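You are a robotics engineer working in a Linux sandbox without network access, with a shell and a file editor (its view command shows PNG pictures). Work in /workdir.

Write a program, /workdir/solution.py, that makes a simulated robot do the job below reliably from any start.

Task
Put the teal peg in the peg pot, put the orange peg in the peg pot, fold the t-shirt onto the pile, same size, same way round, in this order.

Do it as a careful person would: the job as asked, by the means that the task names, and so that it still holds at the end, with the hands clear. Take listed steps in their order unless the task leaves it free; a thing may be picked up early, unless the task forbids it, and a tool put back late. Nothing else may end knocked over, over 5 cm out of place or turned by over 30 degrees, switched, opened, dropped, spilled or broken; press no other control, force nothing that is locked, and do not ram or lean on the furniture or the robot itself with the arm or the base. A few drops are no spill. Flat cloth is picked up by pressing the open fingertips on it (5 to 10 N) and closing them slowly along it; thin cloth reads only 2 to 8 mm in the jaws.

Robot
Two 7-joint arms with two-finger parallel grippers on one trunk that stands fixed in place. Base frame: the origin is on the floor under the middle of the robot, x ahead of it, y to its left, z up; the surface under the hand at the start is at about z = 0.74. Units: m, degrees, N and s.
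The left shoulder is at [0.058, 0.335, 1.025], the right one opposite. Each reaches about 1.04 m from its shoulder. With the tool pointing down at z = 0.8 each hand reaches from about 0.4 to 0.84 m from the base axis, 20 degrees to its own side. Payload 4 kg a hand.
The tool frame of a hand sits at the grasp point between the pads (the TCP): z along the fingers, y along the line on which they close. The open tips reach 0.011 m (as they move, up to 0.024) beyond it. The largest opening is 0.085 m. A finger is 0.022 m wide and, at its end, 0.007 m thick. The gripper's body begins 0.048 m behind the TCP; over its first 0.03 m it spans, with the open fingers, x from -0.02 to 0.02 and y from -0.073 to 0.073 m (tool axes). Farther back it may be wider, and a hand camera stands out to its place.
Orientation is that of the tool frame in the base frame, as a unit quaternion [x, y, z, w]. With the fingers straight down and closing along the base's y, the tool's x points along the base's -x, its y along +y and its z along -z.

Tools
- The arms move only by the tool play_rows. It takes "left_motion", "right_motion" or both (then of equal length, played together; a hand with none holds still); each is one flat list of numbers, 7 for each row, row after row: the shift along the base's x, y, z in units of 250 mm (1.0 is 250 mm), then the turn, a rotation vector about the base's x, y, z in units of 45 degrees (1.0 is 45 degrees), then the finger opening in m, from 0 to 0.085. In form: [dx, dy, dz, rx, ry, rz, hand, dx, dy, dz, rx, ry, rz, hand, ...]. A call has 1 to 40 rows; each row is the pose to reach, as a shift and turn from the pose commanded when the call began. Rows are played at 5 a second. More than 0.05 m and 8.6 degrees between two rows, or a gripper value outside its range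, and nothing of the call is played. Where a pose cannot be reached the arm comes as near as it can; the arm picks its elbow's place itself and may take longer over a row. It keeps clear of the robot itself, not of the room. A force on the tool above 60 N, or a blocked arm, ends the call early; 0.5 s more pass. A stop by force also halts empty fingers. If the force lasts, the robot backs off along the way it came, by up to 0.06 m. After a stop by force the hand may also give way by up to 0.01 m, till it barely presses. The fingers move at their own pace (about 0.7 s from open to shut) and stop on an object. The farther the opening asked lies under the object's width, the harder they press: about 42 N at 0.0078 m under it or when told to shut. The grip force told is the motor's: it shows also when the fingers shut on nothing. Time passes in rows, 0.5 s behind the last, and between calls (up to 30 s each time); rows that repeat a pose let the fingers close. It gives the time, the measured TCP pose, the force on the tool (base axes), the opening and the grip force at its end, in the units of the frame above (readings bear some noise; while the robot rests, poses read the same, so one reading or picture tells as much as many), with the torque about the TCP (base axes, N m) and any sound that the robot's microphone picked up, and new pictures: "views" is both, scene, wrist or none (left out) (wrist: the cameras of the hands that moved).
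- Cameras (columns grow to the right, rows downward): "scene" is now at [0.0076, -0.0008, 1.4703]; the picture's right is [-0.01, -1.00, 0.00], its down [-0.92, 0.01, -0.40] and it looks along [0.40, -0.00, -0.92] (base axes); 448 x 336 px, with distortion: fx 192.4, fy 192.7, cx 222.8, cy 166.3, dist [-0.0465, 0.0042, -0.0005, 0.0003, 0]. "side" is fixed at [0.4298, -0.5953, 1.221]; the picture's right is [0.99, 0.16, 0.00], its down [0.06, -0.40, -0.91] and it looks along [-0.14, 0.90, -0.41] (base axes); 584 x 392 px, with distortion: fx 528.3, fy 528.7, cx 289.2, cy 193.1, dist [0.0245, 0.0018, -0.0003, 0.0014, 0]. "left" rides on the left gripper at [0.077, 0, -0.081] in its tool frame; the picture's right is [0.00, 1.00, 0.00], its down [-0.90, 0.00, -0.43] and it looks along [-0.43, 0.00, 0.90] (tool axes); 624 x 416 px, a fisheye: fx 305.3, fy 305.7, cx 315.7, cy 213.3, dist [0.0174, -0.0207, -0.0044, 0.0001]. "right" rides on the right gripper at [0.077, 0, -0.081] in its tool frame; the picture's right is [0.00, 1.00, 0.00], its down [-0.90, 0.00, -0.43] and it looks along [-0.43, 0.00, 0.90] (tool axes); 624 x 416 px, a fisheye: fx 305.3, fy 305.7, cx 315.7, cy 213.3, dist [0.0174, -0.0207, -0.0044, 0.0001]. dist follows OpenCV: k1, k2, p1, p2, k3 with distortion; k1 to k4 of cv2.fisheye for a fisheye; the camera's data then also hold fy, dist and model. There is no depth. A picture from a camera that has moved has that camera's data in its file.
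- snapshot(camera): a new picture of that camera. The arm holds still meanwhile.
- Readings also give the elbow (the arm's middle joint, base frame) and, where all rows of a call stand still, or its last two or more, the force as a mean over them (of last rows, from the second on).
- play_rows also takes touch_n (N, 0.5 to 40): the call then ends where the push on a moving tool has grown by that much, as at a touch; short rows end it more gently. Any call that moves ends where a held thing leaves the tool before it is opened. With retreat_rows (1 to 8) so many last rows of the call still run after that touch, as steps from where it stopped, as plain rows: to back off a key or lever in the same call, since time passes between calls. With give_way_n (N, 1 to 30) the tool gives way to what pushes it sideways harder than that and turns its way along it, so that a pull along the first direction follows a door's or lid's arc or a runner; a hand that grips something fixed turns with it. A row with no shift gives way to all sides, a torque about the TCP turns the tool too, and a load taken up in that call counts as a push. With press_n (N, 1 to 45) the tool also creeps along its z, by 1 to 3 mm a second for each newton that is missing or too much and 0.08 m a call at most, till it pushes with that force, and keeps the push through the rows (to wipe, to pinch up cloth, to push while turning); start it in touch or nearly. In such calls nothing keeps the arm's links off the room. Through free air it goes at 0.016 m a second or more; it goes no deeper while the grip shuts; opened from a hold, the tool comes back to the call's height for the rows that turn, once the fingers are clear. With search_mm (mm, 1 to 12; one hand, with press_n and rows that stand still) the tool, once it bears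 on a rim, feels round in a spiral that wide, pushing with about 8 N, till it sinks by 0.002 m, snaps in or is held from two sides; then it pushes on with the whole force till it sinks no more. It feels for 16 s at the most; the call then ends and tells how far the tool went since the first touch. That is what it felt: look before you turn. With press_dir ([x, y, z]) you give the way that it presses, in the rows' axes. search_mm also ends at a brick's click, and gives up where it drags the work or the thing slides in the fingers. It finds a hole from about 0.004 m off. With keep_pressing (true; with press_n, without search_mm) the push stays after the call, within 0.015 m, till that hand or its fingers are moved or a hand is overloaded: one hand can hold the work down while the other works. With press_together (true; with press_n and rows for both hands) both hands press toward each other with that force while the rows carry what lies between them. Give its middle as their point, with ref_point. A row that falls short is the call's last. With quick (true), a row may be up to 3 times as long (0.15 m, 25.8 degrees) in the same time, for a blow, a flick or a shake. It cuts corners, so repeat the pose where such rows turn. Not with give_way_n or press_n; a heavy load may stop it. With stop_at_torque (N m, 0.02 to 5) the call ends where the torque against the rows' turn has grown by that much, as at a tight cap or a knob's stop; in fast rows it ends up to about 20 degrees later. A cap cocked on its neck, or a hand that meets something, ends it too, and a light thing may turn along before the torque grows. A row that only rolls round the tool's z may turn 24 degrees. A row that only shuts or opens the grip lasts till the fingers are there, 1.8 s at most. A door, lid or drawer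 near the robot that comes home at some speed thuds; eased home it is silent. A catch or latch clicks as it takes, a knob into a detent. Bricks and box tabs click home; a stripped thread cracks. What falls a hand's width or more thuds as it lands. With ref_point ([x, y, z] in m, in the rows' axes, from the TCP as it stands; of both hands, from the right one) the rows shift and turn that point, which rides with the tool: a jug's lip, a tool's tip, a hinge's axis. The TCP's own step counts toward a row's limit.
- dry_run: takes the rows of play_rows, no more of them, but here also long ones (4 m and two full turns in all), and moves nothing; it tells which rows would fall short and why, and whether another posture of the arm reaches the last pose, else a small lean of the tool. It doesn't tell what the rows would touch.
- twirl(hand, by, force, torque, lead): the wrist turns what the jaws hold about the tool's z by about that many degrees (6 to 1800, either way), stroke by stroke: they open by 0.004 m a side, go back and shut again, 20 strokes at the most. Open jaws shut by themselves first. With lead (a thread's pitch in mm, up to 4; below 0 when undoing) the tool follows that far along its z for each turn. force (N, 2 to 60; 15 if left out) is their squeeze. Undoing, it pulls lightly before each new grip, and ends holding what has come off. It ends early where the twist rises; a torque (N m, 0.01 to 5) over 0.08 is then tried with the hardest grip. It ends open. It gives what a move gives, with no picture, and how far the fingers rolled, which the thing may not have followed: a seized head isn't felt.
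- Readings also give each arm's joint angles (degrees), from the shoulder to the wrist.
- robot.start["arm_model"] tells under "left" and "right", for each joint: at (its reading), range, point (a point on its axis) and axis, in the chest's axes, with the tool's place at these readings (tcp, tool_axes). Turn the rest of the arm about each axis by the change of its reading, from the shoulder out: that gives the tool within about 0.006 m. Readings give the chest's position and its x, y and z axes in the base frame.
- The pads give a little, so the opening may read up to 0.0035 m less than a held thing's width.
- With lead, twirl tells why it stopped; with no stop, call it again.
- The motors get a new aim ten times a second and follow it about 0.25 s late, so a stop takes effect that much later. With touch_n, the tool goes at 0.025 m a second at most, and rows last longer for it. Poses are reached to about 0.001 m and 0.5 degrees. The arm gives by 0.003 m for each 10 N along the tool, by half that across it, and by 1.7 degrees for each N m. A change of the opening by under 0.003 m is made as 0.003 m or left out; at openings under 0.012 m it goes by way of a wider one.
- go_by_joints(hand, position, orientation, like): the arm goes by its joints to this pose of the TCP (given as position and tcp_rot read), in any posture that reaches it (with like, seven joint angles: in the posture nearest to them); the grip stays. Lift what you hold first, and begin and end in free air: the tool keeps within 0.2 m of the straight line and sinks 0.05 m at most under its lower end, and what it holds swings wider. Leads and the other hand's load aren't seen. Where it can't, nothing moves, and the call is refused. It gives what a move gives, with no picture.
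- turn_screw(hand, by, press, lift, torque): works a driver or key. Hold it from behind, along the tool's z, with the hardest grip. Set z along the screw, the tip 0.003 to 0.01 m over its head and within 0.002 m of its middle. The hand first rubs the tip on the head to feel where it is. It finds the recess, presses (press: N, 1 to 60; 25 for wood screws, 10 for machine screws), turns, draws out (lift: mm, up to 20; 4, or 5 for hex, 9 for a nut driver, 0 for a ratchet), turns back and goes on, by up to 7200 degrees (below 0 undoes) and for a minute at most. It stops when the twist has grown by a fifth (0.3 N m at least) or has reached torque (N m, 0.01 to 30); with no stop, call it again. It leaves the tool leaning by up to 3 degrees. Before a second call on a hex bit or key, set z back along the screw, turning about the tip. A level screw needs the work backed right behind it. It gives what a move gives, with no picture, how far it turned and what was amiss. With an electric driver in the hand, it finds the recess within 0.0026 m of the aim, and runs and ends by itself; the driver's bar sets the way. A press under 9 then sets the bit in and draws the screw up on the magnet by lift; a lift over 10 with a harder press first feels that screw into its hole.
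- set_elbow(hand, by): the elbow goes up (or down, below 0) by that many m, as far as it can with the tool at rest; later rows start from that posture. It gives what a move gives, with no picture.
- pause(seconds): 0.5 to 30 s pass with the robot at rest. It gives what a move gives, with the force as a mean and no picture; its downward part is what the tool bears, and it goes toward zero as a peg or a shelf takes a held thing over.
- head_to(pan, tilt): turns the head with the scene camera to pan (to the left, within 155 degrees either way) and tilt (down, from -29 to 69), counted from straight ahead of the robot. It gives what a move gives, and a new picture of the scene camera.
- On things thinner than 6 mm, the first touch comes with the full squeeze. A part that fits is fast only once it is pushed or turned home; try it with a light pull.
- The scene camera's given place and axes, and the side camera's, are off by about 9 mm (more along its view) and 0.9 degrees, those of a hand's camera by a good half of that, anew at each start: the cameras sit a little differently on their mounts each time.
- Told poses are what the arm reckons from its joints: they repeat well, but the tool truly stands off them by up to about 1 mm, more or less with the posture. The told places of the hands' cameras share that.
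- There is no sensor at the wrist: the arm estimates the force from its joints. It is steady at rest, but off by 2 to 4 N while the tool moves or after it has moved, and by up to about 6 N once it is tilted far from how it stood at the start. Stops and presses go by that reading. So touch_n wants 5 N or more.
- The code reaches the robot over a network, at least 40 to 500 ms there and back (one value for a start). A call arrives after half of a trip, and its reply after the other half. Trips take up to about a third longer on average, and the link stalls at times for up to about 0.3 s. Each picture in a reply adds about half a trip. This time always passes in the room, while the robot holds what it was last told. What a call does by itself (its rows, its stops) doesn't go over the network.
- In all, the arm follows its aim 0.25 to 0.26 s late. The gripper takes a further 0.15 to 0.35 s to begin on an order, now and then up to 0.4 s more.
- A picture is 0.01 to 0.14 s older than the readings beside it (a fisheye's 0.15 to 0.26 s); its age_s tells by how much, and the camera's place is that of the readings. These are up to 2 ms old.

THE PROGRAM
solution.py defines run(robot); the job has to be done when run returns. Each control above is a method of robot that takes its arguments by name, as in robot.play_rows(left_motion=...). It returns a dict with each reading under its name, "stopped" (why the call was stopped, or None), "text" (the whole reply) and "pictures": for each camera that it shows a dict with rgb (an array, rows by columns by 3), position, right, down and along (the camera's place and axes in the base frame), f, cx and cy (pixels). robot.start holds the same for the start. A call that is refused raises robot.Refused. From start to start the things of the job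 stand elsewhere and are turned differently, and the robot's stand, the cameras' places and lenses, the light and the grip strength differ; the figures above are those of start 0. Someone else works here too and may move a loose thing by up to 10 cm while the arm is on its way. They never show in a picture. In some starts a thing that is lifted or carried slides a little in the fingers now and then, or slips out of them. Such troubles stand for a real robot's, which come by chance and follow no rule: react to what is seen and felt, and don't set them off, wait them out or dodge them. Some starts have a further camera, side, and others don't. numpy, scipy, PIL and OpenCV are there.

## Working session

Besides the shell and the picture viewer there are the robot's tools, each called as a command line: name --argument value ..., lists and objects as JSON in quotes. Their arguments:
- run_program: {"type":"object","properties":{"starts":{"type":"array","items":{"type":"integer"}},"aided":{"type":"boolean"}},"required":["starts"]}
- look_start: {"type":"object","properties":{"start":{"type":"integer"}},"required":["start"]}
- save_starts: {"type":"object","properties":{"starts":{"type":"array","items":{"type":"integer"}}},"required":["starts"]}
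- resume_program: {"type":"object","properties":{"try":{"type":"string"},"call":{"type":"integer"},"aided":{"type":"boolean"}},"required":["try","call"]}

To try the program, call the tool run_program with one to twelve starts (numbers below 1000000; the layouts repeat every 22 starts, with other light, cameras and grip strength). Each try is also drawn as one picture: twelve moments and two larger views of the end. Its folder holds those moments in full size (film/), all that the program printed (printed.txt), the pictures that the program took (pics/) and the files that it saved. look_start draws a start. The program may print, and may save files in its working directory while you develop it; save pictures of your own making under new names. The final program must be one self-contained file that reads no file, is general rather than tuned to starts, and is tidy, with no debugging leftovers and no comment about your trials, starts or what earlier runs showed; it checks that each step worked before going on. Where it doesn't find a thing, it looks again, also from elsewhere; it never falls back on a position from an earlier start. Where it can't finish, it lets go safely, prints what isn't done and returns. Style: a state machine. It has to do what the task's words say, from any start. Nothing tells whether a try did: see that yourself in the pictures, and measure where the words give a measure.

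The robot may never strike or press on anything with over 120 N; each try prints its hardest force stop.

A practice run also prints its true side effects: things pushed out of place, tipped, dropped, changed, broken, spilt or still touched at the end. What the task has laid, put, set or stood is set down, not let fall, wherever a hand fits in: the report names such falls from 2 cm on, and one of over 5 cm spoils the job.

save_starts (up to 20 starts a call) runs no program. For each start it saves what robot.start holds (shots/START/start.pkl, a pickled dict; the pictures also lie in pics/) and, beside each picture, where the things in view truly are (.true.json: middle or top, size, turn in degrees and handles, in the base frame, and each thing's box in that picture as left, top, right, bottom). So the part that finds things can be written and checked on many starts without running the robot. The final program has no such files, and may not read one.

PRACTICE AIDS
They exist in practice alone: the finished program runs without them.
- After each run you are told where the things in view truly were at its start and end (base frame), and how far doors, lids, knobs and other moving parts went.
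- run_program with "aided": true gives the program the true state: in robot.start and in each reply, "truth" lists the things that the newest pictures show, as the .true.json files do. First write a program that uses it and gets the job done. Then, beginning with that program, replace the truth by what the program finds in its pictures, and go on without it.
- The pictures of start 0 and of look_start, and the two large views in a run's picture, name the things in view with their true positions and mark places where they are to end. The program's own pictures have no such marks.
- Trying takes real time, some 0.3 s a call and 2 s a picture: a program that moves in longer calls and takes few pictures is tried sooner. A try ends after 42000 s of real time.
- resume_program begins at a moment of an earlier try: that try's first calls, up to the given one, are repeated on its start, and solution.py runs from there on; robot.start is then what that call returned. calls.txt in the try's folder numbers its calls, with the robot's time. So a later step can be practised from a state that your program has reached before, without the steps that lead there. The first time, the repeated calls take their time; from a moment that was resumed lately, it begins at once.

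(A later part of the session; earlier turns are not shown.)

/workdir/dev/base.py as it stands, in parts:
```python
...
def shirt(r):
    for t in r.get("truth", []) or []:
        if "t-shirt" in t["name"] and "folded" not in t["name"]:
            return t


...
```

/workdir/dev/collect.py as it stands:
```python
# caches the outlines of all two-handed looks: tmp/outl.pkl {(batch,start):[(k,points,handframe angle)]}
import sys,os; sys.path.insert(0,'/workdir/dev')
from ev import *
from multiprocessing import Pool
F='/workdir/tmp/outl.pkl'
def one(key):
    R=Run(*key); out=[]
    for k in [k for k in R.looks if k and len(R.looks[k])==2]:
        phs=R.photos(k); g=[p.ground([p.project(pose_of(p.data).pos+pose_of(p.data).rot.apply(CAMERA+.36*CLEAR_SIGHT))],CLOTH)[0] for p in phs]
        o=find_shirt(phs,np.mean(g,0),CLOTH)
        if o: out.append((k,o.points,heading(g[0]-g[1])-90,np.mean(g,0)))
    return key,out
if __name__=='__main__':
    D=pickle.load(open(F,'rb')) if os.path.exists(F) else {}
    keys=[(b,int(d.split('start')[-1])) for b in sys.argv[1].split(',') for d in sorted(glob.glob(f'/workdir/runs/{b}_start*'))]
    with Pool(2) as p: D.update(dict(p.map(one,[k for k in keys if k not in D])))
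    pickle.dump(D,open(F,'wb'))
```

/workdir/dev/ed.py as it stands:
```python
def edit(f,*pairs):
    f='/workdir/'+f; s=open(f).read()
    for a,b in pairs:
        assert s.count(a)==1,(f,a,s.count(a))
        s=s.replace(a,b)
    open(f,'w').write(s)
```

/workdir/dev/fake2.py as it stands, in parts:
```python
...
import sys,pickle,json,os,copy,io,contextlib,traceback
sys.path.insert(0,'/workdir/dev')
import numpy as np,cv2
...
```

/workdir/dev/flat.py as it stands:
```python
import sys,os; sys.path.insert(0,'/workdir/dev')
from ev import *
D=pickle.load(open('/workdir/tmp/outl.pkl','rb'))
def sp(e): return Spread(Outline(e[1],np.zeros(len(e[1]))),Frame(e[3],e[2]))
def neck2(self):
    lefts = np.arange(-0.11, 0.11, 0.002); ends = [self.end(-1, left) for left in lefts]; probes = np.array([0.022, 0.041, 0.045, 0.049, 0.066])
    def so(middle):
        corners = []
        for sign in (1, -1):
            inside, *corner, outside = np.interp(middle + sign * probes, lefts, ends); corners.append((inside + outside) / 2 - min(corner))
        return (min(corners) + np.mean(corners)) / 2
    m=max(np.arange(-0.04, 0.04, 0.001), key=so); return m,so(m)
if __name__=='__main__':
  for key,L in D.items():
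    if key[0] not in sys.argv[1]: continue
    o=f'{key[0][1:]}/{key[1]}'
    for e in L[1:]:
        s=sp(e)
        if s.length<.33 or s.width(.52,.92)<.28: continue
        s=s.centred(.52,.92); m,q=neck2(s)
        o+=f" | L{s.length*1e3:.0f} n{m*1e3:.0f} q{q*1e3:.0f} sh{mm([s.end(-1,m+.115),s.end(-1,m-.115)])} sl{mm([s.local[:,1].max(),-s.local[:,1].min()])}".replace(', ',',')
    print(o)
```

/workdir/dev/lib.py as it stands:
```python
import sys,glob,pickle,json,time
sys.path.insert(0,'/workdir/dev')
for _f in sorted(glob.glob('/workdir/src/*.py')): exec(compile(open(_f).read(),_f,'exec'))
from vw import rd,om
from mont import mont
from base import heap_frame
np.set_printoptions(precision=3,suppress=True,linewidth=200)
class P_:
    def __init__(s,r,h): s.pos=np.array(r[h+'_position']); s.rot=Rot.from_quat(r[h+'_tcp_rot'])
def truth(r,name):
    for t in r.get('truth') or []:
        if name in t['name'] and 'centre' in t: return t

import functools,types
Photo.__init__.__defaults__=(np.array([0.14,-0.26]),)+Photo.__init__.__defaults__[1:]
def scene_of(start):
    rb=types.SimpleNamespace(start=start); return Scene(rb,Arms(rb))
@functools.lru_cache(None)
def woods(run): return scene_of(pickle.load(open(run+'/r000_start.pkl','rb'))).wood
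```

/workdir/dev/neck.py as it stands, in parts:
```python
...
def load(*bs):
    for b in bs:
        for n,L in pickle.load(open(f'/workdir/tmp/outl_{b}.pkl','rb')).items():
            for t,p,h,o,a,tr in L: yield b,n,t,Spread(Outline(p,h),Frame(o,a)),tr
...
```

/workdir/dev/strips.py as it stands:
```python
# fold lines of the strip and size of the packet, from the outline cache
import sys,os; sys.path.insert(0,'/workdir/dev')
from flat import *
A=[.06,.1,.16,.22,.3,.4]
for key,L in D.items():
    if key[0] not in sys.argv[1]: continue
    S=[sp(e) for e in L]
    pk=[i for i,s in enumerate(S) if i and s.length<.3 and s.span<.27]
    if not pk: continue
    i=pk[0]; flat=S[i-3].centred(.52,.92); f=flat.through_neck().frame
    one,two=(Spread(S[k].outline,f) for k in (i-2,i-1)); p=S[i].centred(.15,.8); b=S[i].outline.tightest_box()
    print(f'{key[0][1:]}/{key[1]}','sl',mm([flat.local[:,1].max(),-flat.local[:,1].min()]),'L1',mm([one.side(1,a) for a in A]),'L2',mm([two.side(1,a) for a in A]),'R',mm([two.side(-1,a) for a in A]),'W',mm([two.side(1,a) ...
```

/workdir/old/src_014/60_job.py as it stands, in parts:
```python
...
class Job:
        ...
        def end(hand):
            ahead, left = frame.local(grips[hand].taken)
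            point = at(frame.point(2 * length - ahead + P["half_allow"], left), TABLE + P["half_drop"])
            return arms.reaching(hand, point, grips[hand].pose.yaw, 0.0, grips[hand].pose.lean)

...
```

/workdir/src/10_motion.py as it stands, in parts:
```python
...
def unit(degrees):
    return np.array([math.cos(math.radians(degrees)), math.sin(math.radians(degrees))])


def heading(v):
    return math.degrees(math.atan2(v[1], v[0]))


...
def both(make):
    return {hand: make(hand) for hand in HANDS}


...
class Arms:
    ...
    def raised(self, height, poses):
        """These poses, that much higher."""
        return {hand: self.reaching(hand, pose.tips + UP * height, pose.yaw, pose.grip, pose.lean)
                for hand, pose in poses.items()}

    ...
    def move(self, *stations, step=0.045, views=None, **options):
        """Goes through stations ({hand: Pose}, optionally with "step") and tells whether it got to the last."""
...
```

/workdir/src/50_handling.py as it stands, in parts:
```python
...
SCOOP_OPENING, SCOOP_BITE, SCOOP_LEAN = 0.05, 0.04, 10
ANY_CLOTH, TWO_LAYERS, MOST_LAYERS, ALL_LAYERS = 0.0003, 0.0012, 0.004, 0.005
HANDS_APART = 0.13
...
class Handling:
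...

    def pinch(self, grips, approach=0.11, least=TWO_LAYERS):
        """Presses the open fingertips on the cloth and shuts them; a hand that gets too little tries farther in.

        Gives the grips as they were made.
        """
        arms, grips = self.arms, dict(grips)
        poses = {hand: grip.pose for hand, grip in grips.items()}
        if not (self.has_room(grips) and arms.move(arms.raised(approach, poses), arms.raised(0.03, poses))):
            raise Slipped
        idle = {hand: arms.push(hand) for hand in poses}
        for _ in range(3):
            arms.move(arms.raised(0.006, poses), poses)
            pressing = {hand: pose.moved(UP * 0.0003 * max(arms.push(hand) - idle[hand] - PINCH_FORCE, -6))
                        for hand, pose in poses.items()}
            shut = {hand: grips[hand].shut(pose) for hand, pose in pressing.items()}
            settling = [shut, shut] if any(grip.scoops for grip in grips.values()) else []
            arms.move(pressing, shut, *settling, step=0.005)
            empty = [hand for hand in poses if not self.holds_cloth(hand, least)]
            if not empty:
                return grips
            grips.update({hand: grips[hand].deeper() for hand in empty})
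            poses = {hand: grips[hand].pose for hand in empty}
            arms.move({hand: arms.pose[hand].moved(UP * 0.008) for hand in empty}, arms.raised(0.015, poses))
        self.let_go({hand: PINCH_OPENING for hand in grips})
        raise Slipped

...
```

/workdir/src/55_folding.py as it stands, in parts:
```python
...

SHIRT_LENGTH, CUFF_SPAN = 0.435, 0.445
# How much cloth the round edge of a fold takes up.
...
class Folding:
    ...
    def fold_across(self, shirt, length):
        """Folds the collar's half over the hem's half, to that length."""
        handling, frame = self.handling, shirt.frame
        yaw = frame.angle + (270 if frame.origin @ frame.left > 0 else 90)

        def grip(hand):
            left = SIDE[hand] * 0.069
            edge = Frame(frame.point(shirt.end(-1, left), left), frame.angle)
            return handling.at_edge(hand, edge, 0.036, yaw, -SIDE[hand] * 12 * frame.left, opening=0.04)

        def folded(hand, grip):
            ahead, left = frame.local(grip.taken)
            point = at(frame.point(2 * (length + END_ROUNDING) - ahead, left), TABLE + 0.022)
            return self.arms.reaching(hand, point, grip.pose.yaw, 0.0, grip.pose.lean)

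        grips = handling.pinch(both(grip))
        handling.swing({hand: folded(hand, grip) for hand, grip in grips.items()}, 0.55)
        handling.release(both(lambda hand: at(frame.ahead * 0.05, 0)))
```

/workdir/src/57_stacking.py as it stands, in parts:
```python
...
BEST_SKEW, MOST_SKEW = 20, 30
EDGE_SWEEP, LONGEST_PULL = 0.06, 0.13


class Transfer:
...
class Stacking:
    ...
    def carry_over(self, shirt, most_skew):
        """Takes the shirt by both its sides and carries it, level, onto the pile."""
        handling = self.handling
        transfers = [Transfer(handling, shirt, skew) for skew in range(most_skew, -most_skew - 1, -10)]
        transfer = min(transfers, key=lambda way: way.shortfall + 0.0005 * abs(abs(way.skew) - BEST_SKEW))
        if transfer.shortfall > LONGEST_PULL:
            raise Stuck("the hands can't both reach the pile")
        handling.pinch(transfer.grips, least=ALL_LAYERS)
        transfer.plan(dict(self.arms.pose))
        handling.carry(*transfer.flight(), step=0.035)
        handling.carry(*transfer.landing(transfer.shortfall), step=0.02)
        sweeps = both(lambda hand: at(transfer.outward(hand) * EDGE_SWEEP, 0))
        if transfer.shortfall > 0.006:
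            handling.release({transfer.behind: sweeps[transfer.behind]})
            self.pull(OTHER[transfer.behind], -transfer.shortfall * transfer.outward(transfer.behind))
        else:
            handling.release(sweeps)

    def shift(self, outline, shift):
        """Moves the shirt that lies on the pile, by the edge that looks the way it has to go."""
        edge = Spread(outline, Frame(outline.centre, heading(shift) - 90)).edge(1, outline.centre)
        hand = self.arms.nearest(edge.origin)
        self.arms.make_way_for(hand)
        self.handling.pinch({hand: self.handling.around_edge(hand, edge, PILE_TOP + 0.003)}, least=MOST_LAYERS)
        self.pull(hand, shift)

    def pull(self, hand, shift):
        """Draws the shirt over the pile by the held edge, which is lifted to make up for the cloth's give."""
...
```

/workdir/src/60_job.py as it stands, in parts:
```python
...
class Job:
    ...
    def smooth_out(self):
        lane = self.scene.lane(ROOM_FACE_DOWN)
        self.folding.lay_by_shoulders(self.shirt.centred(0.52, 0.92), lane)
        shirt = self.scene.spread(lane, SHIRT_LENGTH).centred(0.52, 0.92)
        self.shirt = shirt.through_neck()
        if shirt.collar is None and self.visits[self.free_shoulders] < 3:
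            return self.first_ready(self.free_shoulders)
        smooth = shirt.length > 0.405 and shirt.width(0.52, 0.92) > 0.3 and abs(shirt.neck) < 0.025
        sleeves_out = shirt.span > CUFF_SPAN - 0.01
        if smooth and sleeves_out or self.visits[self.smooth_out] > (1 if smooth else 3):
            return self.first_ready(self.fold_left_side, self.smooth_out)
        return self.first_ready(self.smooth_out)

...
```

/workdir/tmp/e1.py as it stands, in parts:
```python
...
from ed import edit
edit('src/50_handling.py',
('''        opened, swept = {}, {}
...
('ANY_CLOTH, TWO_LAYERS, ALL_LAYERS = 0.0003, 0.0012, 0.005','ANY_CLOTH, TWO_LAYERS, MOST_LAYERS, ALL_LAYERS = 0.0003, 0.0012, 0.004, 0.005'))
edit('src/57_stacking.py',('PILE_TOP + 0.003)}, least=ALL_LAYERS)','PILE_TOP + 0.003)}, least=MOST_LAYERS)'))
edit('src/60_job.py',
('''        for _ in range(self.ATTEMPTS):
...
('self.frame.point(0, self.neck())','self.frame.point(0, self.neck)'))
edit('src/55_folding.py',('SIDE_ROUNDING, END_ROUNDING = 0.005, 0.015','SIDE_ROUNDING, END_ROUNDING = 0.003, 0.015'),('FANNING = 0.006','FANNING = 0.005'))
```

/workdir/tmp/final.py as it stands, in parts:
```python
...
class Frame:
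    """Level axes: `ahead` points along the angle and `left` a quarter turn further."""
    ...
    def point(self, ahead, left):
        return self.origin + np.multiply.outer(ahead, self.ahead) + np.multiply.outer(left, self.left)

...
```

```bash
cd /workdir; cat > tmp/e2.py <<'EOF'
import sys; sys.path.insert(0,'/workdir/dev')
from ed import edit
edit('src/50_handling.py',
('ANY_CLOTH, TWO_LAYERS, MOST_LAYERS, ALL_LAYERS = 0.0003, 0.0012, 0.004, 0.005','ANY_CLOTH, TWO_LAYERS, FOUR_LAYERS, ALL_LAYERS = 0.0003, 0.0012, 0.0028, 0.005'),
('''    def pinch(self, grips, approach=0.11, least=TWO_LAYERS):
        """Presses the open fingertips on the cloth and shuts them; a hand that gets too little tries farther in.

        Gives the grips as they were made.
''','''    def pinch(self, grips, approach=0.11, wanted=TWO_LAYERS):
        """Presses the open fingertips on the cloth and shuts them, and gives the grips as they were made.

        A hand that gets too little tries farther in, and is then content with less.
'''),
('''        for _ in range(3):
            arms.move(arms.raised(0.006, poses), poses)''','''        for least in (wanted, 0.8 * wanted, 0.6 * wanted):
            arms.move(arms.raised(0.006, poses), poses)'''))
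edit('src/57_stacking.py',('least=MOST_LAYERS)\n        self.pull(hand, shift)','wanted=ALL_LAYERS)\n        self.pull(hand, shift + GIVE * unit(heading(shift)))'),
('least=ALL_LAYERS','wanted=ALL_LAYERS'),
('EDGE_SWEEP, LONGEST_PULL = 0.06, 0.13','EDGE_SWEEP, LONGEST_PULL = 0.06, 0.13\n# How far an edge that has just been gripped stretches before the shirt follows it.\nGIVE = 0.008'))
edit('src/55_folding.py',
('SHIRT_LENGTH, CUFF_SPAN = 0.435, 0.445','SHIRT_LENGTH, CUFF_SPAN, COLLAR_HEIGHT = 0.435, 0.445, 0.014'),
('Frame(frame.point(shirt.end(-1, left), left), frame.angle)','Frame(frame.point(max(shirt.end(-1, left), COLLAR_HEIGHT), left), frame.angle)'),
('''        grips = handling.pinch(both(grip))
        handling.swing''','''        grips = handling.pinch(both(grip), wanted=FOUR_LAYERS)
        handling.swing'''))
edit('src/60_job.py',
('''        sleeves_out = shirt.span > CUFF_SPAN - 0.01
        if smooth and sleeves_out or self.visits[self.smooth_out] > (1 if smooth else 3):
''','''        if smooth or self.visits[self.smooth_out] > 3:
'''))
EOF
python tmp/e2.py; cat src/*.py | awk 'length>120'; sh dev/build.sh; python dev/fake2.py "[3,12,21]"; python - <<'EOF'
import json
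for t in json.load(open('/workdir/shots/14/pics/000_scene.true.json')) if False else []: print(t)
EOF
ls shots/14 shots/14/pics runs/018_start14 runs/018_start14/pics; cat runs/018_start14/log.txt | grep -E "search|lane" 
```

```text
3 stage 7 t 266 awake 83 calls 98 pics 24  | short 0.0 skew 20
12 stage 8 t 280 awake 90 calls 99 pics 24  | short 0.072 skew 30
21 stage 7 t 273 awake 83 calls 97 pics 24  | short 0.0 skew 20
runs/018_start14:
pics

runs/018_start14/pics:
000_left.json
000_left.png
000_right.json
000_right.png
000_scene.json
000_scene.png
000_side.json
000_side.png

shots/14:
pics
start.pkl

shots/14/pics:
000_left.json
000_left.png
000_left.true.json
000_right.json
000_right.png
000_right.true.json
000_scene.json
000_scene.png
000_scene.true.json
000_side.json
000_side.png
000_side.true.jsoncat: runs/018_start14/log.txt: No such file or directory
```

View /workdir/runs/018_start14/film.png

```text
The path /workdir/runs/018_start14/film.png does not exist. Please provide a valid path.
```

```bash
cd /workdir; python - <<'EOF'
import json,glob
seen={}
for f in glob.glob('/workdir/shots/14/pics/*.true.json'):
    d=json.load(open(f)); d=d if isinstance(d,list) else d.get('things',d)
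    for t in d: seen[t['name']+str('top' in t)]={k:v for k,v in t.items() if k not in('box',)}
for v in seen.values(): print(v)
import cv2,numpy as np
a=cv2.imread('/workdir/runs/018_start14/pics/000_scene.png'); b=cv2.imread('/workdir/runs/018_start14/pics/000_side.png')
a=cv2.resize(a,None,fx=1.6,fy=1.6); b=cv2.resize(b,(int(b.shape[1]*a.shape[0]/b.shape[0]),a.shape[0])); cv2.imwrite('/workdir/tmp/a.png',np.hstack([a,b]))
import pickle
s=pickle.load(open('/workdir/shots/14/start.pkl','rb')); print(s['left_position'],s['right_position'],s['arm_model']['right'])
EOF
```

```text
{'name': 'teal peg', 'centre': [0.43, 0.447, 0.753], 'size': [0.076, 0.022, 0.017], 'yaw': 78.0, 'tilt': 10, 'foot_top_z': [0.739, 0.767]}
{'name': 'peg pot', 'top': [0.586, 0.529, 0.75], 'size': [0.11, 0.09], 'yaw': 120.0}
{'name': 'orange peg', 'centre': [0.506, 0.477, 0.754], 'size': [0.076, 0.022, 0.017], 'yaw': 118.0, 'tilt': 0, 'foot_top_z': [0.746, 0.763]}
{'name': 'yellow t-shirt', 'centre': [0.724, 0.354, 0.775], 'corners': [[0.683, 0.274, 0.742], [0.837, 0.325, 0.751], [0.757, 0.463, 0.741], [0.618, 0.399, 0.742]], 'top_z': 0.858, 'own_corners': [[0.697, 0.317, 0.743], [0.73, 0.342, 0.741], [0.808, 0.337, 0.741], [0.636, 0.411, 0.741]], 'lies_open': 0.2, 'neck': [0.751, 0.403, 0.746]}
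{'name': 'peg mat', 'centre': [0.522, 0.543, 0.743], 'size': [0.14, 0.24, 0.006], 'yaw': -58.0, 'tilt': 0, 'foot_top_z': [0.74, 0.746]}
{'name': 'peg pot', 'centre': [0.586, 0.529, 0.766], 'size': [0.12, 0.1, 0.04], 'yaw': 120.0, 'tilt': 0, 'foot_top_z': [0.746, 0.786]}
[0.484, 0.5761, 1.0515] [0.3764, 0.0093, 1.0175] {'at': [46.81, 22.51, 0.01, 83.48, -0.05, 73.92, 133.12], 'range': [[-175.0, 175.0], [-126.0, 126.0], [-175.0, 175.0], [2.0, 145.0], [-175.0, 175.0], [-117.0, 117.0], [-175.0, 175.0]], 'point': [[0.06, -0.33, -0.1284], [0.0639, -0.3337, 0.0], [0.1237, -0.2793, 0.1944], [0.1742, -0.2162, 0.3887], [0.3067, -0.0658, 0.3313], [0.3763, 0.0085, 0.3021], [0.3762, 0.0089, 0.1347]], 'axis': [[0.0, 0.0, 1.0], [-0.7291, 0.6844, 0.0], [-0.262, -0.2791, -0.9238], [-0.729, 0.6846, -0.0001], [-0.6581, -0.7008, 0.2754], [-0.7288, 0.6847, 0.0008], [-0.0006, -0.0017, 1.0]], 'slides': [False, False, False, False, False, False, False], 'tcp': [0.3763, 0.0092, -0.0074], 'tool_axes': [[-1.0, 0.0016, -0.0006], [0.0016, 1.0, 0.0017], [0.0006, 0.0017, -1.0]]}
```

View /workdir/tmp/a.png

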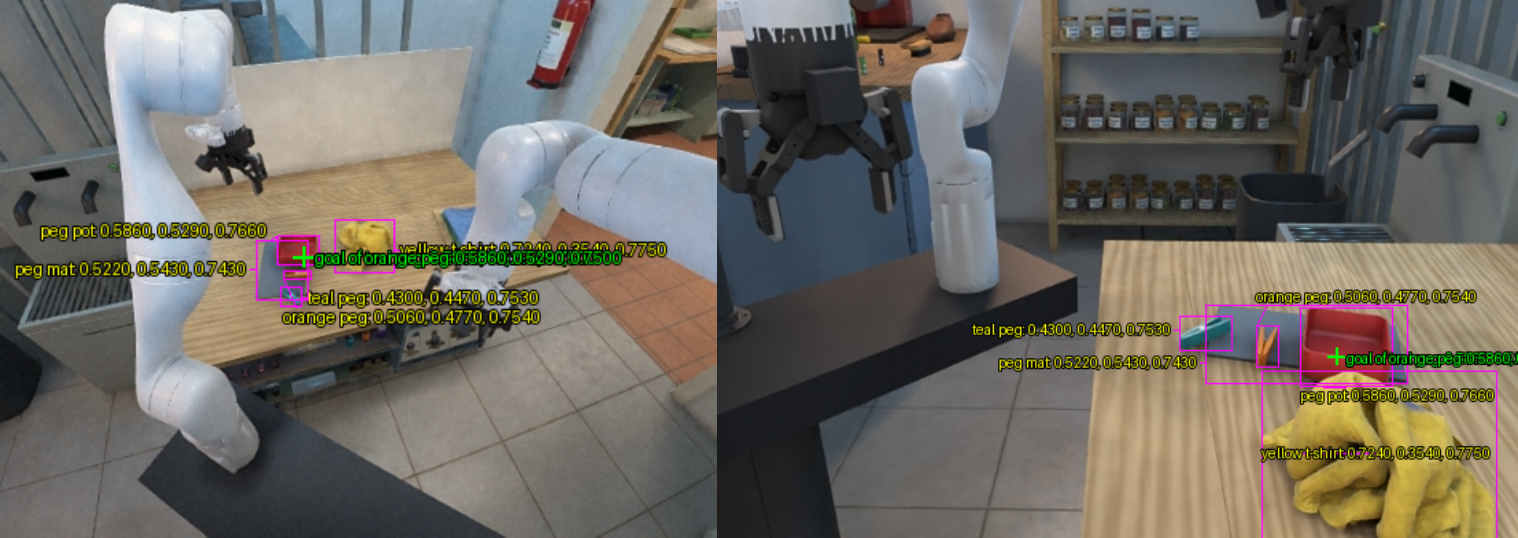

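run_program --starts '[352,354,355,358,359,362,363,364,367,368,372,373]' --aided true

```text
start 352: the program ran to its end; ended at 319 s after 103 calls; force stops 0; side effects: none; picture: runs/023_start352/film.png
truly, at the start (base frame, m): teal peg middle [0.343, 0.136, 0.748], turned -1.0 degrees; peg pot top [0.522, 0.25, 0.75], turned -118.0 degrees; orange peg middle [0.369, 0.228, 0.752], turned -71.0 degrees; yellow t-shirt middle [0.351, -0.04, 0.775], its own corners (two of the hem, then the upper outer ends) [[0.305, -0.037, 0.743], [0.344, -0.051, 0.741], [0.383, -0.119, 0.741], [0.351, 0.065, 0.741]], the middle of its top edge [0.406, -0.036, 0.746], 21% lying open; peg pot middle [0.522, 0.25, 0.766], turned -118.0 degrees; peg mat middle [0.465, 0.281, 0.743], turned -118.0 degrees
truly, at the end (base frame, m): teal peg middle [0.532, 0.27, 0.758], turned -26.0 degrees; peg pot top [0.522, 0.25, 0.75], turned -118.0 degrees; orange peg middle [0.514, 0.234, 0.758], turned -29.0 degrees; yellow t-shirt middle [0.362, -0.472, 0.807], its own corners (two of the hem, then the upper outer ends) [[0.417, -0.46, 0.804], [0.415, -0.47, 0.799], [0.379, -0.483, 0.81], [0.352, -0.469, 0.809]], the middle of its top edge [0.473, -0.448, 0.792], 27% lying open; folded blue t-shirt middle [0.377, -0.467, 0.78], turned -70.0 degrees; folded green t-shirt middle [0.386, -0.458, 0.759], turned -72.0 degrees; clothes board middle [0.38, -0.461, 0.744], turned -71.0 degrees; peg mat middle [0.465, 0.281, 0.743], turned -118.0 degrees; peg pot middle [0.522, 0.25, 0.766], turned -118.0 degrees
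Not done: the t-shirt isn't folded neatly on the pile

start 354: the program ran to its end; ended at 316 s after 97 calls; force stops 0; side effects: none; picture: runs/023_start354/film.png
truly, at the start (base frame, m): teal peg middle [0.346, 0.082, 0.748], turned 167.0 degrees; peg pot top [0.616, 0.165, 0.75], turned -85.0 degrees; orange peg middle [0.478, 0.106, 0.754], turned -52.0 degrees; yellow t-shirt middle [0.473, -0.146, 0.775], its own corners (two of the hem, then the upper outer ends) [[0.427, -0.145, 0.743], [0.466, -0.157, 0.741], [0.507, -0.224, 0.741], [0.468, -0.042, 0.741]], the middle of its top edge [0.527, -0.139, 0.746], 20% lying open; peg mat middle [0.552, 0.159, 0.743], turned -85.0 degrees; peg pot middle [0.616, 0.165, 0.766], turned -85.0 degrees
truly, at the end (base frame, m): teal peg middle [0.617, 0.185, 0.758], turned -174.0 degrees; peg pot top [0.616, 0.165, 0.75], turned -85.0 degrees; orange peg middle [0.618, 0.145, 0.758], turned 3.0 degrees; yellow t-shirt middle [0.495, -0.561, 0.807], its own corners (two of the hem, then the upper outer ends) [[0.582, -0.559, 0.806], [0.566, -0.599, 0.801], [0.501, -0.572, 0.799], [0.482, -0.575, 0.806]], the middle of its top edge [0.603, -0.571, 0.793], 24% lying open; folded blue t-shirt middle [0.499, -0.565, 0.78], turned -111.0 degrees; folded green t-shirt middle [0.508, -0.562, 0.759], turned -113.0 degrees; clothes board middle [0.506, -0.563, 0.744], turned -112.0 degrees

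start 355: the program ran to its end; ended at 322 s after 107 calls; force stops 0; side effects: none; picture: runs/023_start355/film.png
truly, at the start (base frame, m): teal peg middle [0.359, 0.001, 0.754], turned 110.0 degrees; peg pot top [0.52, 0.089, 0.75], turned -85.0 degrees; orange peg middle [0.418, 0.08, 0.754], turned -91.0 degrees; yellow t-shirt middle [0.365, -0.263, 0.775], its own corners (two of the hem, then the upper outer ends) [[0.319, -0.264, 0.743], [0.359, -0.275, 0.741], [0.404, -0.339, 0.741], [0.355, -0.159, 0.741]], the middle of its top edge [0.419, -0.254, 0.746], 20% lying open; peg pot middle [0.52, 0.089, 0.766], turned -85.0 degrees; peg mat middle [0.455, 0.083, 0.743], turned -85.0 degrees; folded blue t-shirt middle [0.35, -0.618, 0.78], turned -89.0 degrees
truly, at the end (base frame, m): teal peg middle [0.521, 0.11, 0.758], turned -174.0 degrees; peg pot top [0.52, 0.089, 0.75], turned -85.0 degrees; orange peg middle [0.524, 0.069, 0.758], turned 4.0 degrees; yellow t-shirt middle [0.338, -0.615, 0.807], its own corners (two of the hem, then the upper outer ends) [[0.419, -0.597, 0.811], [0.427, -0.617, 0.803], [0.337, -0.624, 0.802], [0.351, -0.592, 0.814]], the middle of its top edge [0.449, -0.61, 0.792], 24% lying open; folded blue t-shirt middle [0.35, -0.618, 0.78], turned -89.0 degrees; folded green t-shirt middle [0.36, -0.614, 0.759], turned -92.0 degrees; clothes board middle [0.355, -0.613, 0.744], turned -90.0 degrees

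start 358: the program ran to its end; ended at 330 s after 107 calls; force stops 0; side effects: none; picture: runs/023_start358/film.png
truly, at the start (base frame, m): teal peg middle [0.403, 0.175, 0.754], turned 16.0 degrees; peg pot top [0.51, 0.222, 0.75], turned -96.0 degrees; orange peg middle [0.261, 0.206, 0.748], turned 77.0 degrees; yellow t-shirt middle [0.442, -0.054, 0.775], its own corners (two of the hem, then the upper outer ends) [[0.398, -0.04, 0.743], [0.433, -0.062, 0.741], [0.454, -0.138, 0.741], [0.466, 0.048, 0.741]], the middle of its top edge [0.497, -0.062, 0.746], 21% lying open; peg pot middle [0.51, 0.222, 0.766], turned -96.0 degrees; peg mat middle [0.445, 0.228, 0.743], turned -96.0 degrees
truly, at the end (base frame, m): teal peg middle [0.515, 0.241, 0.758], turned -6.0 degrees; peg pot top [0.51, 0.222, 0.75], turned -96.0 degrees; orange peg middle [0.511, 0.202, 0.759], turned -5.0 degrees; yellow t-shirt middle [0.497, -0.5, 0.806], its own corners (two of the hem, then the upper outer ends) [[0.58, -0.499, 0.794], [0.563, -0.542, 0.8], [0.482, -0.509, 0.809], [0.504, -0.557, 0.812]], the middle of its top edge [0.608, -0.53, 0.792], 26% lying open; folded blue t-shirt middle [0.508, -0.496, 0.78], turned -111.0 degrees; folded green t-shirt middle [0.517, -0.493, 0.759], turned -114.0 degrees; clothes board middle [0.514, -0.494, 0.744], turned -112.0 degrees; peg mat middle [0.445, 0.228, 0.743], turned -96.0 degrees

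start 359: the program ran to its end; ended at 326 s after 101 calls; force stops 0; side effects: none; picture: runs/023_start359/film.png
truly, at the start (base frame, m): teal peg middle [0.393, 0.145, 0.752], turned 154.0 degrees; peg pot top [0.599, 0.167, 0.75], turned -86.0 degrees; orange peg middle [0.467, 0.083, 0.754], turned -76.0 degrees; yellow t-shirt middle [0.451, -0.126, 0.775], its own corners (two of the hem, then the upper outer ends) [[0.405, -0.124, 0.743], [0.445, -0.137, 0.741], [0.485, -0.205, 0.741], [0.449, -0.022, 0.741]], the middle of its top edge [0.506, -0.121, 0.746], 20% lying open; peg pot middle [0.599, 0.167, 0.766], turned -86.0 degrees; peg mat middle [0.534, 0.163, 0.743], turned -86.0 degrees
truly, at the end (base frame, m): teal peg middle [0.6, 0.188, 0.758], turned -176.0 degrees; peg pot top [0.599, 0.167, 0.75], turned -86.0 degrees; orange peg middle [0.6, 0.148, 0.758], turned 3.0 degrees; yellow t-shirt middle [0.54, -0.563, 0.809], its own corners (two of the hem, then the upper outer ends) [[0.606, -0.581, 0.803], [0.592, -0.619, 0.802], [0.538, -0.566, 0.801], [0.556, -0.567, 0.81]], the middle of its top edge [0.633, -0.6, 0.792], 22% lying open; folded blue t-shirt middle [0.544, -0.568, 0.78], turned -116.0 degrees; folded green t-shirt middle [0.553, -0.563, 0.759], turned -118.0 degrees; clothes board middle [0.551, -0.566, 0.744], turned -117.0 degrees

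start 362: the program ran to its end; ended at 294 s after 95 calls; force stops 0; side effects: none; picture: runs/023_start362/film.png
truly, at the start (base frame, m): teal peg middle [0.47, 0.166, 0.748], turned -97.0 degrees; peg pot top [0.722, 0.18, 0.75], turned -93.0 degrees; orange peg middle [0.6, 0.158, 0.754], turned -3.0 degrees; yellow t-shirt middle [0.631, -0.176, 0.775], its own corners (two of the hem, then the upper outer ends) [[0.589, -0.194, 0.743], [0.63, -0.189, 0.741], [0.695, -0.233, 0.741], [0.584, -0.083, 0.741]], the middle of its top edge [0.679, -0.148, 0.746], 21% lying open; peg mat middle [0.657, 0.184, 0.743], turned -93.0 degrees; peg pot middle [0.722, 0.18, 0.766], turned -93.0 degrees
truly, at the end (base frame, m): teal peg middle [0.725, 0.198, 0.758], turned 177.0 degrees; peg pot top [0.722, 0.18, 0.75], turned -93.0 degrees; orange peg middle [0.724, 0.159, 0.758], turned -4.0 degrees; yellow t-shirt middle [0.584, -0.544, 0.806], its own corners (two of the hem, then the upper outer ends) [[0.637, -0.5, 0.802], [0.646, -0.502, 0.8], [0.578, -0.471, 0.809], [0.582, -0.56, 0.806]], the middle of its top edge [0.685, -0.492, 0.798], 23% lying open; folded blue t-shirt middle [0.592, -0.532, 0.78], turned -63.0 degrees; folded green t-shirt middle [0.599, -0.527, 0.759], turned -66.0 degrees; clothes board middle [0.595, -0.526, 0.744], turned -64.0 degrees

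start 363: the program ran to its end; ended at 344 s after 107 calls; force stops 0; side effects: none; picture: runs/023_start363/film.png
truly, at the start (base frame, m): teal peg middle [0.318, -0.009, 0.748], turned 2.0 degrees; peg pot top [0.572, 0.084, 0.75], turned -110.0 degrees; orange peg middle [0.447, 0.032, 0.752], turned -118.0 degrees; yellow t-shirt middle [0.503, -0.225, 0.775], its own corners (two of the hem, then the upper outer ends) [[0.458, -0.238, 0.743], [0.5, -0.238, 0.741], [0.559, -0.289, 0.741], [0.467, -0.127, 0.741]], the middle of its top edge [0.553, -0.202, 0.746], 21% lying open; peg mat middle [0.511, 0.106, 0.743], turned -110.0 degrees; peg pot middle [0.572, 0.084, 0.766], turned -110.0 degrees
truly, at the end (base frame, m): teal peg middle [0.582, 0.101, 0.758], turned -22.0 degrees; peg pot top [0.572, 0.084, 0.75], turned -110.0 degrees; orange peg middle [0.57, 0.063, 0.758], turned 161.0 degrees; yellow t-shirt middle [0.502, -0.668, 0.805], its own corners (two of the hem, then the upper outer ends) [[0.586, -0.678, 0.797], [0.575, -0.715, 0.798], [0.5, -0.628, 0.8], [0.514, -0.695, 0.802]], the middle of its top edge [0.605, -0.711, 0.792], 25% lying open; folded blue t-shirt middle [0.517, -0.668, 0.78], turned -114.0 degrees; folded green t-shirt middle [0.526, -0.663, 0.759], turned -117.0 degrees; clothes board middle [0.524, -0.666, 0.744], turned -116.0 degrees

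start 364: the program ran to its end; ended at 323 s after 101 calls; force stops 0; side effects: none; picture: runs/023_start364/film.png
truly, at the start (base frame, m): teal peg middle [0.521, 0.165, 0.751], turned 37.0 degrees; peg pot top [0.741, 0.161, 0.75], turned -107.0 degrees; orange peg middle [0.608, 0.12, 0.753], turned 81.0 degrees; yellow t-shirt middle [0.653, -0.033, 0.775], its own corners (two of the hem, then the upper outer ends) [[0.607, -0.036, 0.743], [0.648, -0.045, 0.741], [0.695, -0.108, 0.741], [0.639, 0.07, 0.741]], the middle of its top edge [0.707, -0.022, 0.746], 21% lying open; peg mat middle [0.679, 0.18, 0.743], turned -107.0 degrees; peg pot middle [0.741, 0.161, 0.766], turned -107.0 degrees
truly, at the end (base frame, m): teal peg middle [0.743, 0.187, 0.758], turned -15.0 degrees; peg pot top [0.741, 0.161, 0.75], turned -107.0 degrees; orange peg middle [0.737, 0.144, 0.758], turned -17.0 degrees; yellow t-shirt middle [0.776, -0.53, 0.806], its own corners (two of the hem, then the upper outer ends) [[0.833, -0.49, 0.799], [0.848, -0.506, 0.807], [0.774, -0.572, 0.807], [0.809, -0.504, 0.803]], the middle of its top edge [0.894, -0.503, 0.792], 24% lying open
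Not done: the t-shirt isn't folded neatly on the pile

start 367: the program ran to its end; ended at 346 s after 104 calls; force stops 0; side effects: none; picture: runs/023_start367/film.png
truly, at the start (base frame, m): teal peg middle [0.536, -0.003, 0.752], turned 127.0 degrees; peg pot top [0.654, 0.086, 0.75], turned -100.0 degrees; orange peg middle [0.557, 0.093, 0.754], turned -91.0 degrees; yellow t-shirt middle [0.609, -0.232, 0.775], its own corners (two of the hem, then the upper outer ends) [[0.566, -0.248, 0.743], [0.607, -0.245, 0.741], [0.67, -0.292, 0.741], [0.566, -0.137, 0.741]], the middle of its top edge [0.658, -0.206, 0.746], 21% lying open; peg mat middle [0.594, 0.096, 0.743], turned -85.0 degrees; peg pot middle [0.654, 0.086, 0.766], turned -100.0 degrees
truly, at the end (base frame, m): teal peg middle [0.659, 0.107, 0.758], turned 168.0 degrees; peg pot top [0.653, 0.086, 0.75], turned -101.0 degrees; orange peg middle [0.641, 0.069, 0.758], turned 169.0 degrees; yellow t-shirt middle [0.616, -0.586, 0.806], its own corners (two of the hem, then the upper outer ends) [[0.669, -0.529, 0.805], [0.69, -0.546, 0.798], [0.592, -0.549, 0.807], [0.645, -0.6, 0.81]], the middle of its top edge [0.715, -0.537, 0.796], 25% lying open; folded blue t-shirt middle [0.623, -0.58, 0.78], turned -61.0 degrees; folded green t-shirt middle [0.629, -0.576, 0.759], turned -64.0 degrees; clothes board middle [0.625, -0.574, 0.744], turned -63.0 degrees

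start 368: the program ran to its end; ended at 302 s after 96 calls; force stops 0; side effects: none; picture: runs/023_start368/film.png
truly, at the start (base frame, m): teal peg middle [0.513, 0.11, 0.754], turned -179.0 degrees; peg pot top [0.682, 0.12, 0.75], turned -79.0 degrees; orange peg middle [0.508, 0.267, 0.748], turned 13.0 degrees; yellow t-shirt middle [0.506, -0.068, 0.775], its own corners (two of the hem, then the upper outer ends) [[0.46, -0.058, 0.743], [0.497, -0.078, 0.741], [0.526, -0.151, 0.741], [0.52, 0.036, 0.741]], the middle of its top edge [0.561, -0.072, 0.746], 20% lying open; peg mat middle [0.629, 0.141, 0.743], turned -86.0 degrees; peg pot middle [0.682, 0.12, 0.766], turned -79.0 degrees
truly, at the end (base frame, m): teal peg middle [0.681, 0.143, 0.758], turned -172.0 degrees; peg pot top [0.682, 0.12, 0.75], turned -79.0 degrees; orange peg middle [0.687, 0.1, 0.758], turned 11.0 degrees; yellow t-shirt middle [0.59, -0.503, 0.806], its own corners (two of the hem, then the upper outer ends) [[0.662, -0.478, 0.8], [0.671, -0.53, 0.8], [0.607, -0.453, 0.809], [0.619, -0.524, 0.819]], the middle of its top edge [0.701, -0.508, 0.792], 25% lying open; folded blue t-shirt middle [0.601, -0.503, 0.78], turned -88.0 degrees; folded green t-shirt middle [0.611, -0.499, 0.759], turned -91.0 degrees; clothes board middle [0.606, -0.498, 0.744], turned -90.0 degrees

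start 372: the program ran to its end; ended at 344 s after 99 calls; force stops 0; side effects: none; picture: runs/023_start372/film.png
truly, at the start (base frame, m): teal peg middle [0.593, 0.146, 0.754], turned 137.0 degrees; peg pot top [0.725, 0.173, 0.75], turned -106.0 degrees; orange peg middle [0.455, 0.146, 0.748], turned -58.0 degrees; yellow t-shirt middle [0.626, -0.208, 0.775], its own corners (two of the hem, then the upper outer ends) [[0.581, -0.22, 0.743], [0.623, -0.221, 0.741], [0.682, -0.272, 0.741], [0.591, -0.109, 0.741]], the middle of its top edge [0.676, -0.186, 0.747], 20% lying open
truly, at the end (base frame, m): teal peg middle [0.732, 0.191, 0.758], turned 165.0 degrees; peg pot top [0.725, 0.173, 0.75], turned -106.0 degrees; orange peg middle [0.72, 0.153, 0.758], turned -17.0 degrees; yellow t-shirt middle [0.694, -0.528, 0.806], its own corners (two of the hem, then the upper outer ends) [[0.76, -0.521, 0.804], [0.76, -0.548, 0.797], [0.707, -0.476, 0.815], [0.752, -0.576, 0.808]], the middle of its top edge [0.79, -0.572, 0.792], 25% lying open; folded blue t-shirt middle [0.698, -0.53, 0.78], turned -106.0 degrees

start 373: the program ran to its end; ended at 571 s after 182 calls; force stops 0; side effects: none; picture: runs/023_start373/film.png
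truly, at the start (base frame, m): teal peg middle [0.519, 0.437, 0.748], turned -60.0 degrees; peg pot top [0.712, 0.61, 0.75], turned -83.0 degrees; orange peg middle [0.624, 0.519, 0.753], turned -47.0 degrees; yellow t-shirt middle [0.648, 0.234, 0.775], its own corners (two of the hem, then the upper outer ends) [[0.603, 0.224, 0.743], [0.644, 0.222, 0.741], [0.701, 0.167, 0.741], [0.618, 0.334, 0.741]], the middle of its top edge [0.7, 0.253, 0.746], 20% lying open; folded blue t-shirt middle [0.563, -0.138, 0.78], turned -61.0 degrees; folded green t-shirt middle [0.569, -0.133, 0.759], turned -64.0 degrees; clothes board middle [0.565, -0.131, 0.744], turned -62.0 degrees
truly, at the end (base frame, m): teal peg middle [0.711, 0.631, 0.758], turned -171.0 degrees; peg pot top [0.712, 0.611, 0.75], turned -83.0 degrees; orange peg middle [0.716, 0.592, 0.758], turned 7.0 degrees; yellow t-shirt middle [0.47, 0.297, 0.749], its own corners (two of the hem, then the upper outer ends) [[0.377, 0.422, 0.644], [0.368, 0.193, 0.705], [0.619, 0.168, 0.75], [0.367, 0.34, 0.708]], the middle of its top edge [0.538, 0.211, 0.742], 35% lying open; peg mat middle [0.648, 0.602, 0.743], turned -83.0 degrees
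Giving up: the step spread_by_cuffs keeps failing
Not done: the t-shirt isn't folded neatly on the pile
```

```bash
cd /workdir; rm -rf old/src_023; cp -r src old/src_023; python dev/ev.py 023 "[352,354,355,358,359,362,363,364,367,368,372,373]" 4; python dev/collect.py 023; python dev/flat.py 023; python dev/strips.py 023; python dev/cross.py 023; for d in runs/023_start*; do echo -n "$(basename $d): "; grep -E "^==|SHIFT|SHORT|STACKED" $d/log.txt | sed -E 's/== //; s/ +/ /g' | cut -c1-30 | tr '\n' ' ' | sed 's/survey put_teal_peg put_orange_peg//'; echo; done
```

```text
352 looks 6 pile [218, 181] size [223, 209] overhang back/collar [9, -4] right/left [7, 20] fill 0.85
354 looks 6 pile [217, 179] size [215, 187] overhang back/collar [-5, 3] right/left [-2, 10] fill 0.86
355 looks 7 pile [218, 182] size [229, 178] overhang back/collar [5, 6] right/left [-7, 3] fill 0.84
358 looks 6 pile [218, 179] size [226, 199] overhang back/collar [0, 9] right/left [11, 9] fill 0.83
359 looks 6 pile [216, 179] size [208, 180] overhang back/collar [-6, -1] right/left [-3, 3] fill 0.85
362 looks 6 pile [219, 181] size [230, 168] overhang back/collar [5, 6] right/left [4, -17] fill 0.85
363 looks 6 pile [221, 182] size [233, 188] overhang back/collar [7, 5] right/left [-16, 22] fill 0.82
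363 looks 6 pile [221, 182] size [230, 196] overhang back/collar [5, 5] right/left [10, 4] fill 0.81
364 looks 6 pile [216, 178] size [242, 178] overhang back/collar [3, 23] right/left [5, -4] fill 0.77
367 looks 6 pile [218, 182] size [233, 192] overhang back/collar [-2, 16] right/left [3, 7] fill 0.79
368 looks 6 pile [217, 179] size [230, 187] overhang back/collar [3, 10] right/left [2, 5] fill 0.85
372 looks 6 pile [218, 179] size [228, 186] overhang back/collar [-5, 14] right/left [1, 6] fill 0.84
373 not on the pile
23/352 | L449 n6 q10 sh[67,46] sl[187,187] | L418 n-20 q7 sh[27,36] sl[199,230]
23/354 | L443 n0 q9 sh[35,40] sl[231,221] | L437 n-1 q8 sh[35,31] sl[187,222]
23/355 | L449 n36 q7 sh[180,24] sl[155,201] | L445 n-5 q9 sh[32,36] sl[215,217] | L439 n6 q9 sh[36,27] sl[214,215]
23/358 | L442 n-5 q5 sh[29,50] sl[242,194] | L435 n-11 q8 sh[25,35] sl[236,179]
23/359 | L432 n8 q4 sh[34,21] sl[233,222] | L438 n-6 q10 sh[33,34] sl[210,218]
23/362 | L446 n-2 q9 sh[35,30] sl[240,240] | L439 n4 q10 sh[41,29] sl[219,249]
23/363 | L452 n-12 q11 sh[33,46] sl[232,225] | L439 n3 q9 sh[35,28] sl[215,217]
23/364 | L446 n4 q9 sh[41,35] sl[224,210] | L434 n6 q8 sh[37,30] sl[217,199]
23/367 | L447 n-2 q10 sh[33,35] sl[221,232] | L439 n-1 q9 sh[31,30] sl[224,242]
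23/368 | L446 n3 q12 sh[32,39] sl[244,229] | L435 n4 q8 sh[31,29] sl[209,238]
23/372 | L449 n9 q11 sh[40,29] sl[245,231] | L439 n-1 q8 sh[36,31] sl[235,242]
23/373 | L419 n-24 q3 sh[88,10] sl[169,255] | L374 n-40 q16 sh[45,176] sl[179,162]
23/352 sl [199, 230] L1 [95, 86, 92, 94, 93, 78] L2 [98, 91, 95, 98, 99, 89] R [90, 93, 86, 80, 79, 69] W [188, 184, 182, 178, 178, 159] pk [235, 197, 187, 197]
23/354 sl [187, 222] L1 [82, 83, 83, 82, 78, 63] L2 [80, 81, 79, 77, 74, 65] R [87, 88, 86, 87, 83, 81] W [168, 169, 165, 164, 157, 145] pk [221, 171, 163, 169]
23/355 sl [214, 215] L1 [82, 79, 78, 84, 87, 85] L2 [79, 77, 72, 76, 76, 76] R [83, 87, 87, 90, 92, 89] W [162, 163, 159, 165, 168, 165] pk [240, 173, 171, 174]
23/358 sl [236, 179] L1 [84, 86, 84, 85, 87, 89] L2 [84, 86, 84, 84, 85, 84] R [92, 96, 98, 96, 97, 97] W [176, 182, 182, 180, 181, 181] pk [237, 185, 184, 185]
23/359 sl [210, 218] L1 [92, 89, 84, 86, 87, 84] L2 [91, 88, 81, 80, 82, 85] R [81, 83, 85, 86, 86, 80] W [172, 172, 166, 166, 167, 165] pk [229, 178, 172, 178]
23/362 sl [219, 249] L1 [88, 91, 89, 86, 81, 67] L2 [85, 87, 83, 82, 81, 75] R [74, 77, 79, 79, 80, 80] W [159, 164, 162, 162, 161, 155] pk [230, 166, 163, 166]
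23/363 sl [215, 217] L1 [87, 90, 89, 92, 89, 82] L2 [87, 89, 88, 90, 88, 80] R [80, 83, 82, 79, 78, 80] W [167, 172, 171, 169, 166, 160] pk [230, 182, 178, 183]
23/364 sl [217, 199] L1 [85, 87, 85, 84, 78, 64] L2 [106, 107, 98, 93, 85, 73] R [46, 52, 57, 64, 73, 82] W [151, 159, 156, 157, 159, 155] pk [223, 159, 156, 159]
23/367 sl [224, 242] L1 [91, 90, 84, 86, 80, 70] L2 [90, 90, 82, 84, 81, 80] R [74, 79, 81, 84, 83, 82] W [165, 169, 163, 168, 165, 162] pk [222, 175, 169, 172]
23/368 sl [209, 238] L1 [101, 100, 95, 92, 86, 70] L2 [100, 98, 90, 89, 86, 81] R [69, 73, 77, 81, 83, 84] W [169, 171, 167, 170, 169, 165] pk [241, 174, 172, 176]
23/372 sl [235, 242] L1 [100, 95, 89, 88, 83, 71] L2 [101, 96, 91, 90, 90, 90] R [81, 83, 84, 82, 79, 73] W [181, 179, 175, 172, 169, 163] pk [229, 182, 177, 182]
23 352 x0.35 yaw 97 w [6.8 4.8] end [[377,73|384,-73]] neck [-20,0] > [397,4] hem moved [2,1]
23 354 x0.35 yaw 91 w [6.1 4.1] end [[369,74|368,-74]] neck [-27,10] > [374,12] hem moved [-10,-11]
23 355 x0.35 yaw 94 w [3.2 4. ] end [[379,75|381,-75]] neck [-21,4] > [425,6] hem moved [-6,3]
23 358 x0.36 yaw 105 w [4.7 3.5] end [[374,73|378,-73]] neck [-22,9] > [426,10] hem moved [-17,6]
23 359 x0.35 yaw 90 w [4.8 3.2] end [[384,74|392,-74]] neck [-27,2] > [431,-3] hem moved [-3,-2]
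23 362 x0.42 yaw 88 w [3.7 3.7] end [[374,75|377,-75]] neck [-20,-8] > [429,-12] hem moved [-5,-3]
23 363 x0.36 yaw 89 w [6.8 5.9] end [[372,75|383,-75]] neck [-26,-14] > [425,-13] hem moved [-5,0]
23 364 x0.48 yaw 85 w [4. 4.] end [[352,76|359,-76]] neck [-29,-5] > [394,-8] hem moved [-9,-1]
23 367 x0.39 yaw 90 w [3.8 4.6] end [[372,76|384,-76]] neck [-24,-2] > [403,-11] hem moved [-7,6]
23 368 x0.37 yaw 83 w [3.6 3.6] end [[381,75|390,-75]] neck [-24,-12] > [436,-14] hem moved [-8,0]
23 372 x0.42 yaw 94 w [3.7 3.7] end [[368,75|378,-75]] neck [-24,-4] > [419,-7] hem moved [-25,3]
023_start352:  spread_by_cuffs turn_over smooth_out fold_left_side fold_right_side fold_across stack  SHORT 0.0 20 left straighten  STACKED False finish 
023_start354:  spread_by_cuffs turn_over smooth_out fold_left_side fold_right_side fold_across stack  SHORT 0.0 20 left straighten  STACKED True finish 
023_start355:  spread_by_cuffs turn_over free_shoulders smooth_out fold_left_side fold_right_side fold_across stack  SHORT 0.0 20 left straighten  STACKED True finish 
023_start358:  put_orange_peg spread_by_cuffs turn_over smooth_out fold_left_side fold_right_side fold_across stack  SHORT 0.0 20 left straighten  STACKED True finish 
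023_start359:  spread_by_cuffs turn_over smooth_out fold_left_side fold_right_side fold_across stack  SHORT 0.0 20 left straighten  STACKED True finish 
023_start362:  spread_by_cuffs turn_over smooth_out fold_left_side fold_right_side fold_across stack  SHORT 0.0 20 left straighten  STACKED True finish 
023_start363:  spread_by_cuffs turn_over smooth_out fold_left_side fold_right_side fold_across stack  SHORT 0.028 30 left straighten  SHIFT [-0.0075, -0.0175] straighten  STACKED True finish 
023_start364:  spread_by_cuffs turn_over smooth_out fold_left_side fold_right_side fold_across stack  SHORT 0.052 30 left straighten  STACKED False finish 
023_start367:  spread_by_cuffs turn_over smooth_out fold_left_side fold_right_side fold_across stack  SHORT 0.02 20 left straighten  STACKED True finish 
023_start368:  spread_by_cuffs turn_over smooth_out fold_left_side fold_right_side fold_across stack  SHORT 0.0 20 left straighten  STACKED True finish 
023_start372:  spread_by_cuffs turn_over smooth_out fold_left_side fold_right_side fold_across stack  SHORT 0.004 30 left straighten  STACKED True finish 
023_start373:  spread_by_cuffs turn_over RECOVER [' c = CNT[0] + 1; ok  turn_over spread_by_cuffs turn_over RECOVER [' c = CNT[0] + 1; ok  spread_by_cuffs turn_over RECOVER [' c = CNT[0] + 1; ok  turn_over spread_by_cuffs RECOVER [' _carry(self, *a, ** spread_by_cuffs RECOVER [' c = CNT[0] + 1; ok  spread_by_cuffs 
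```

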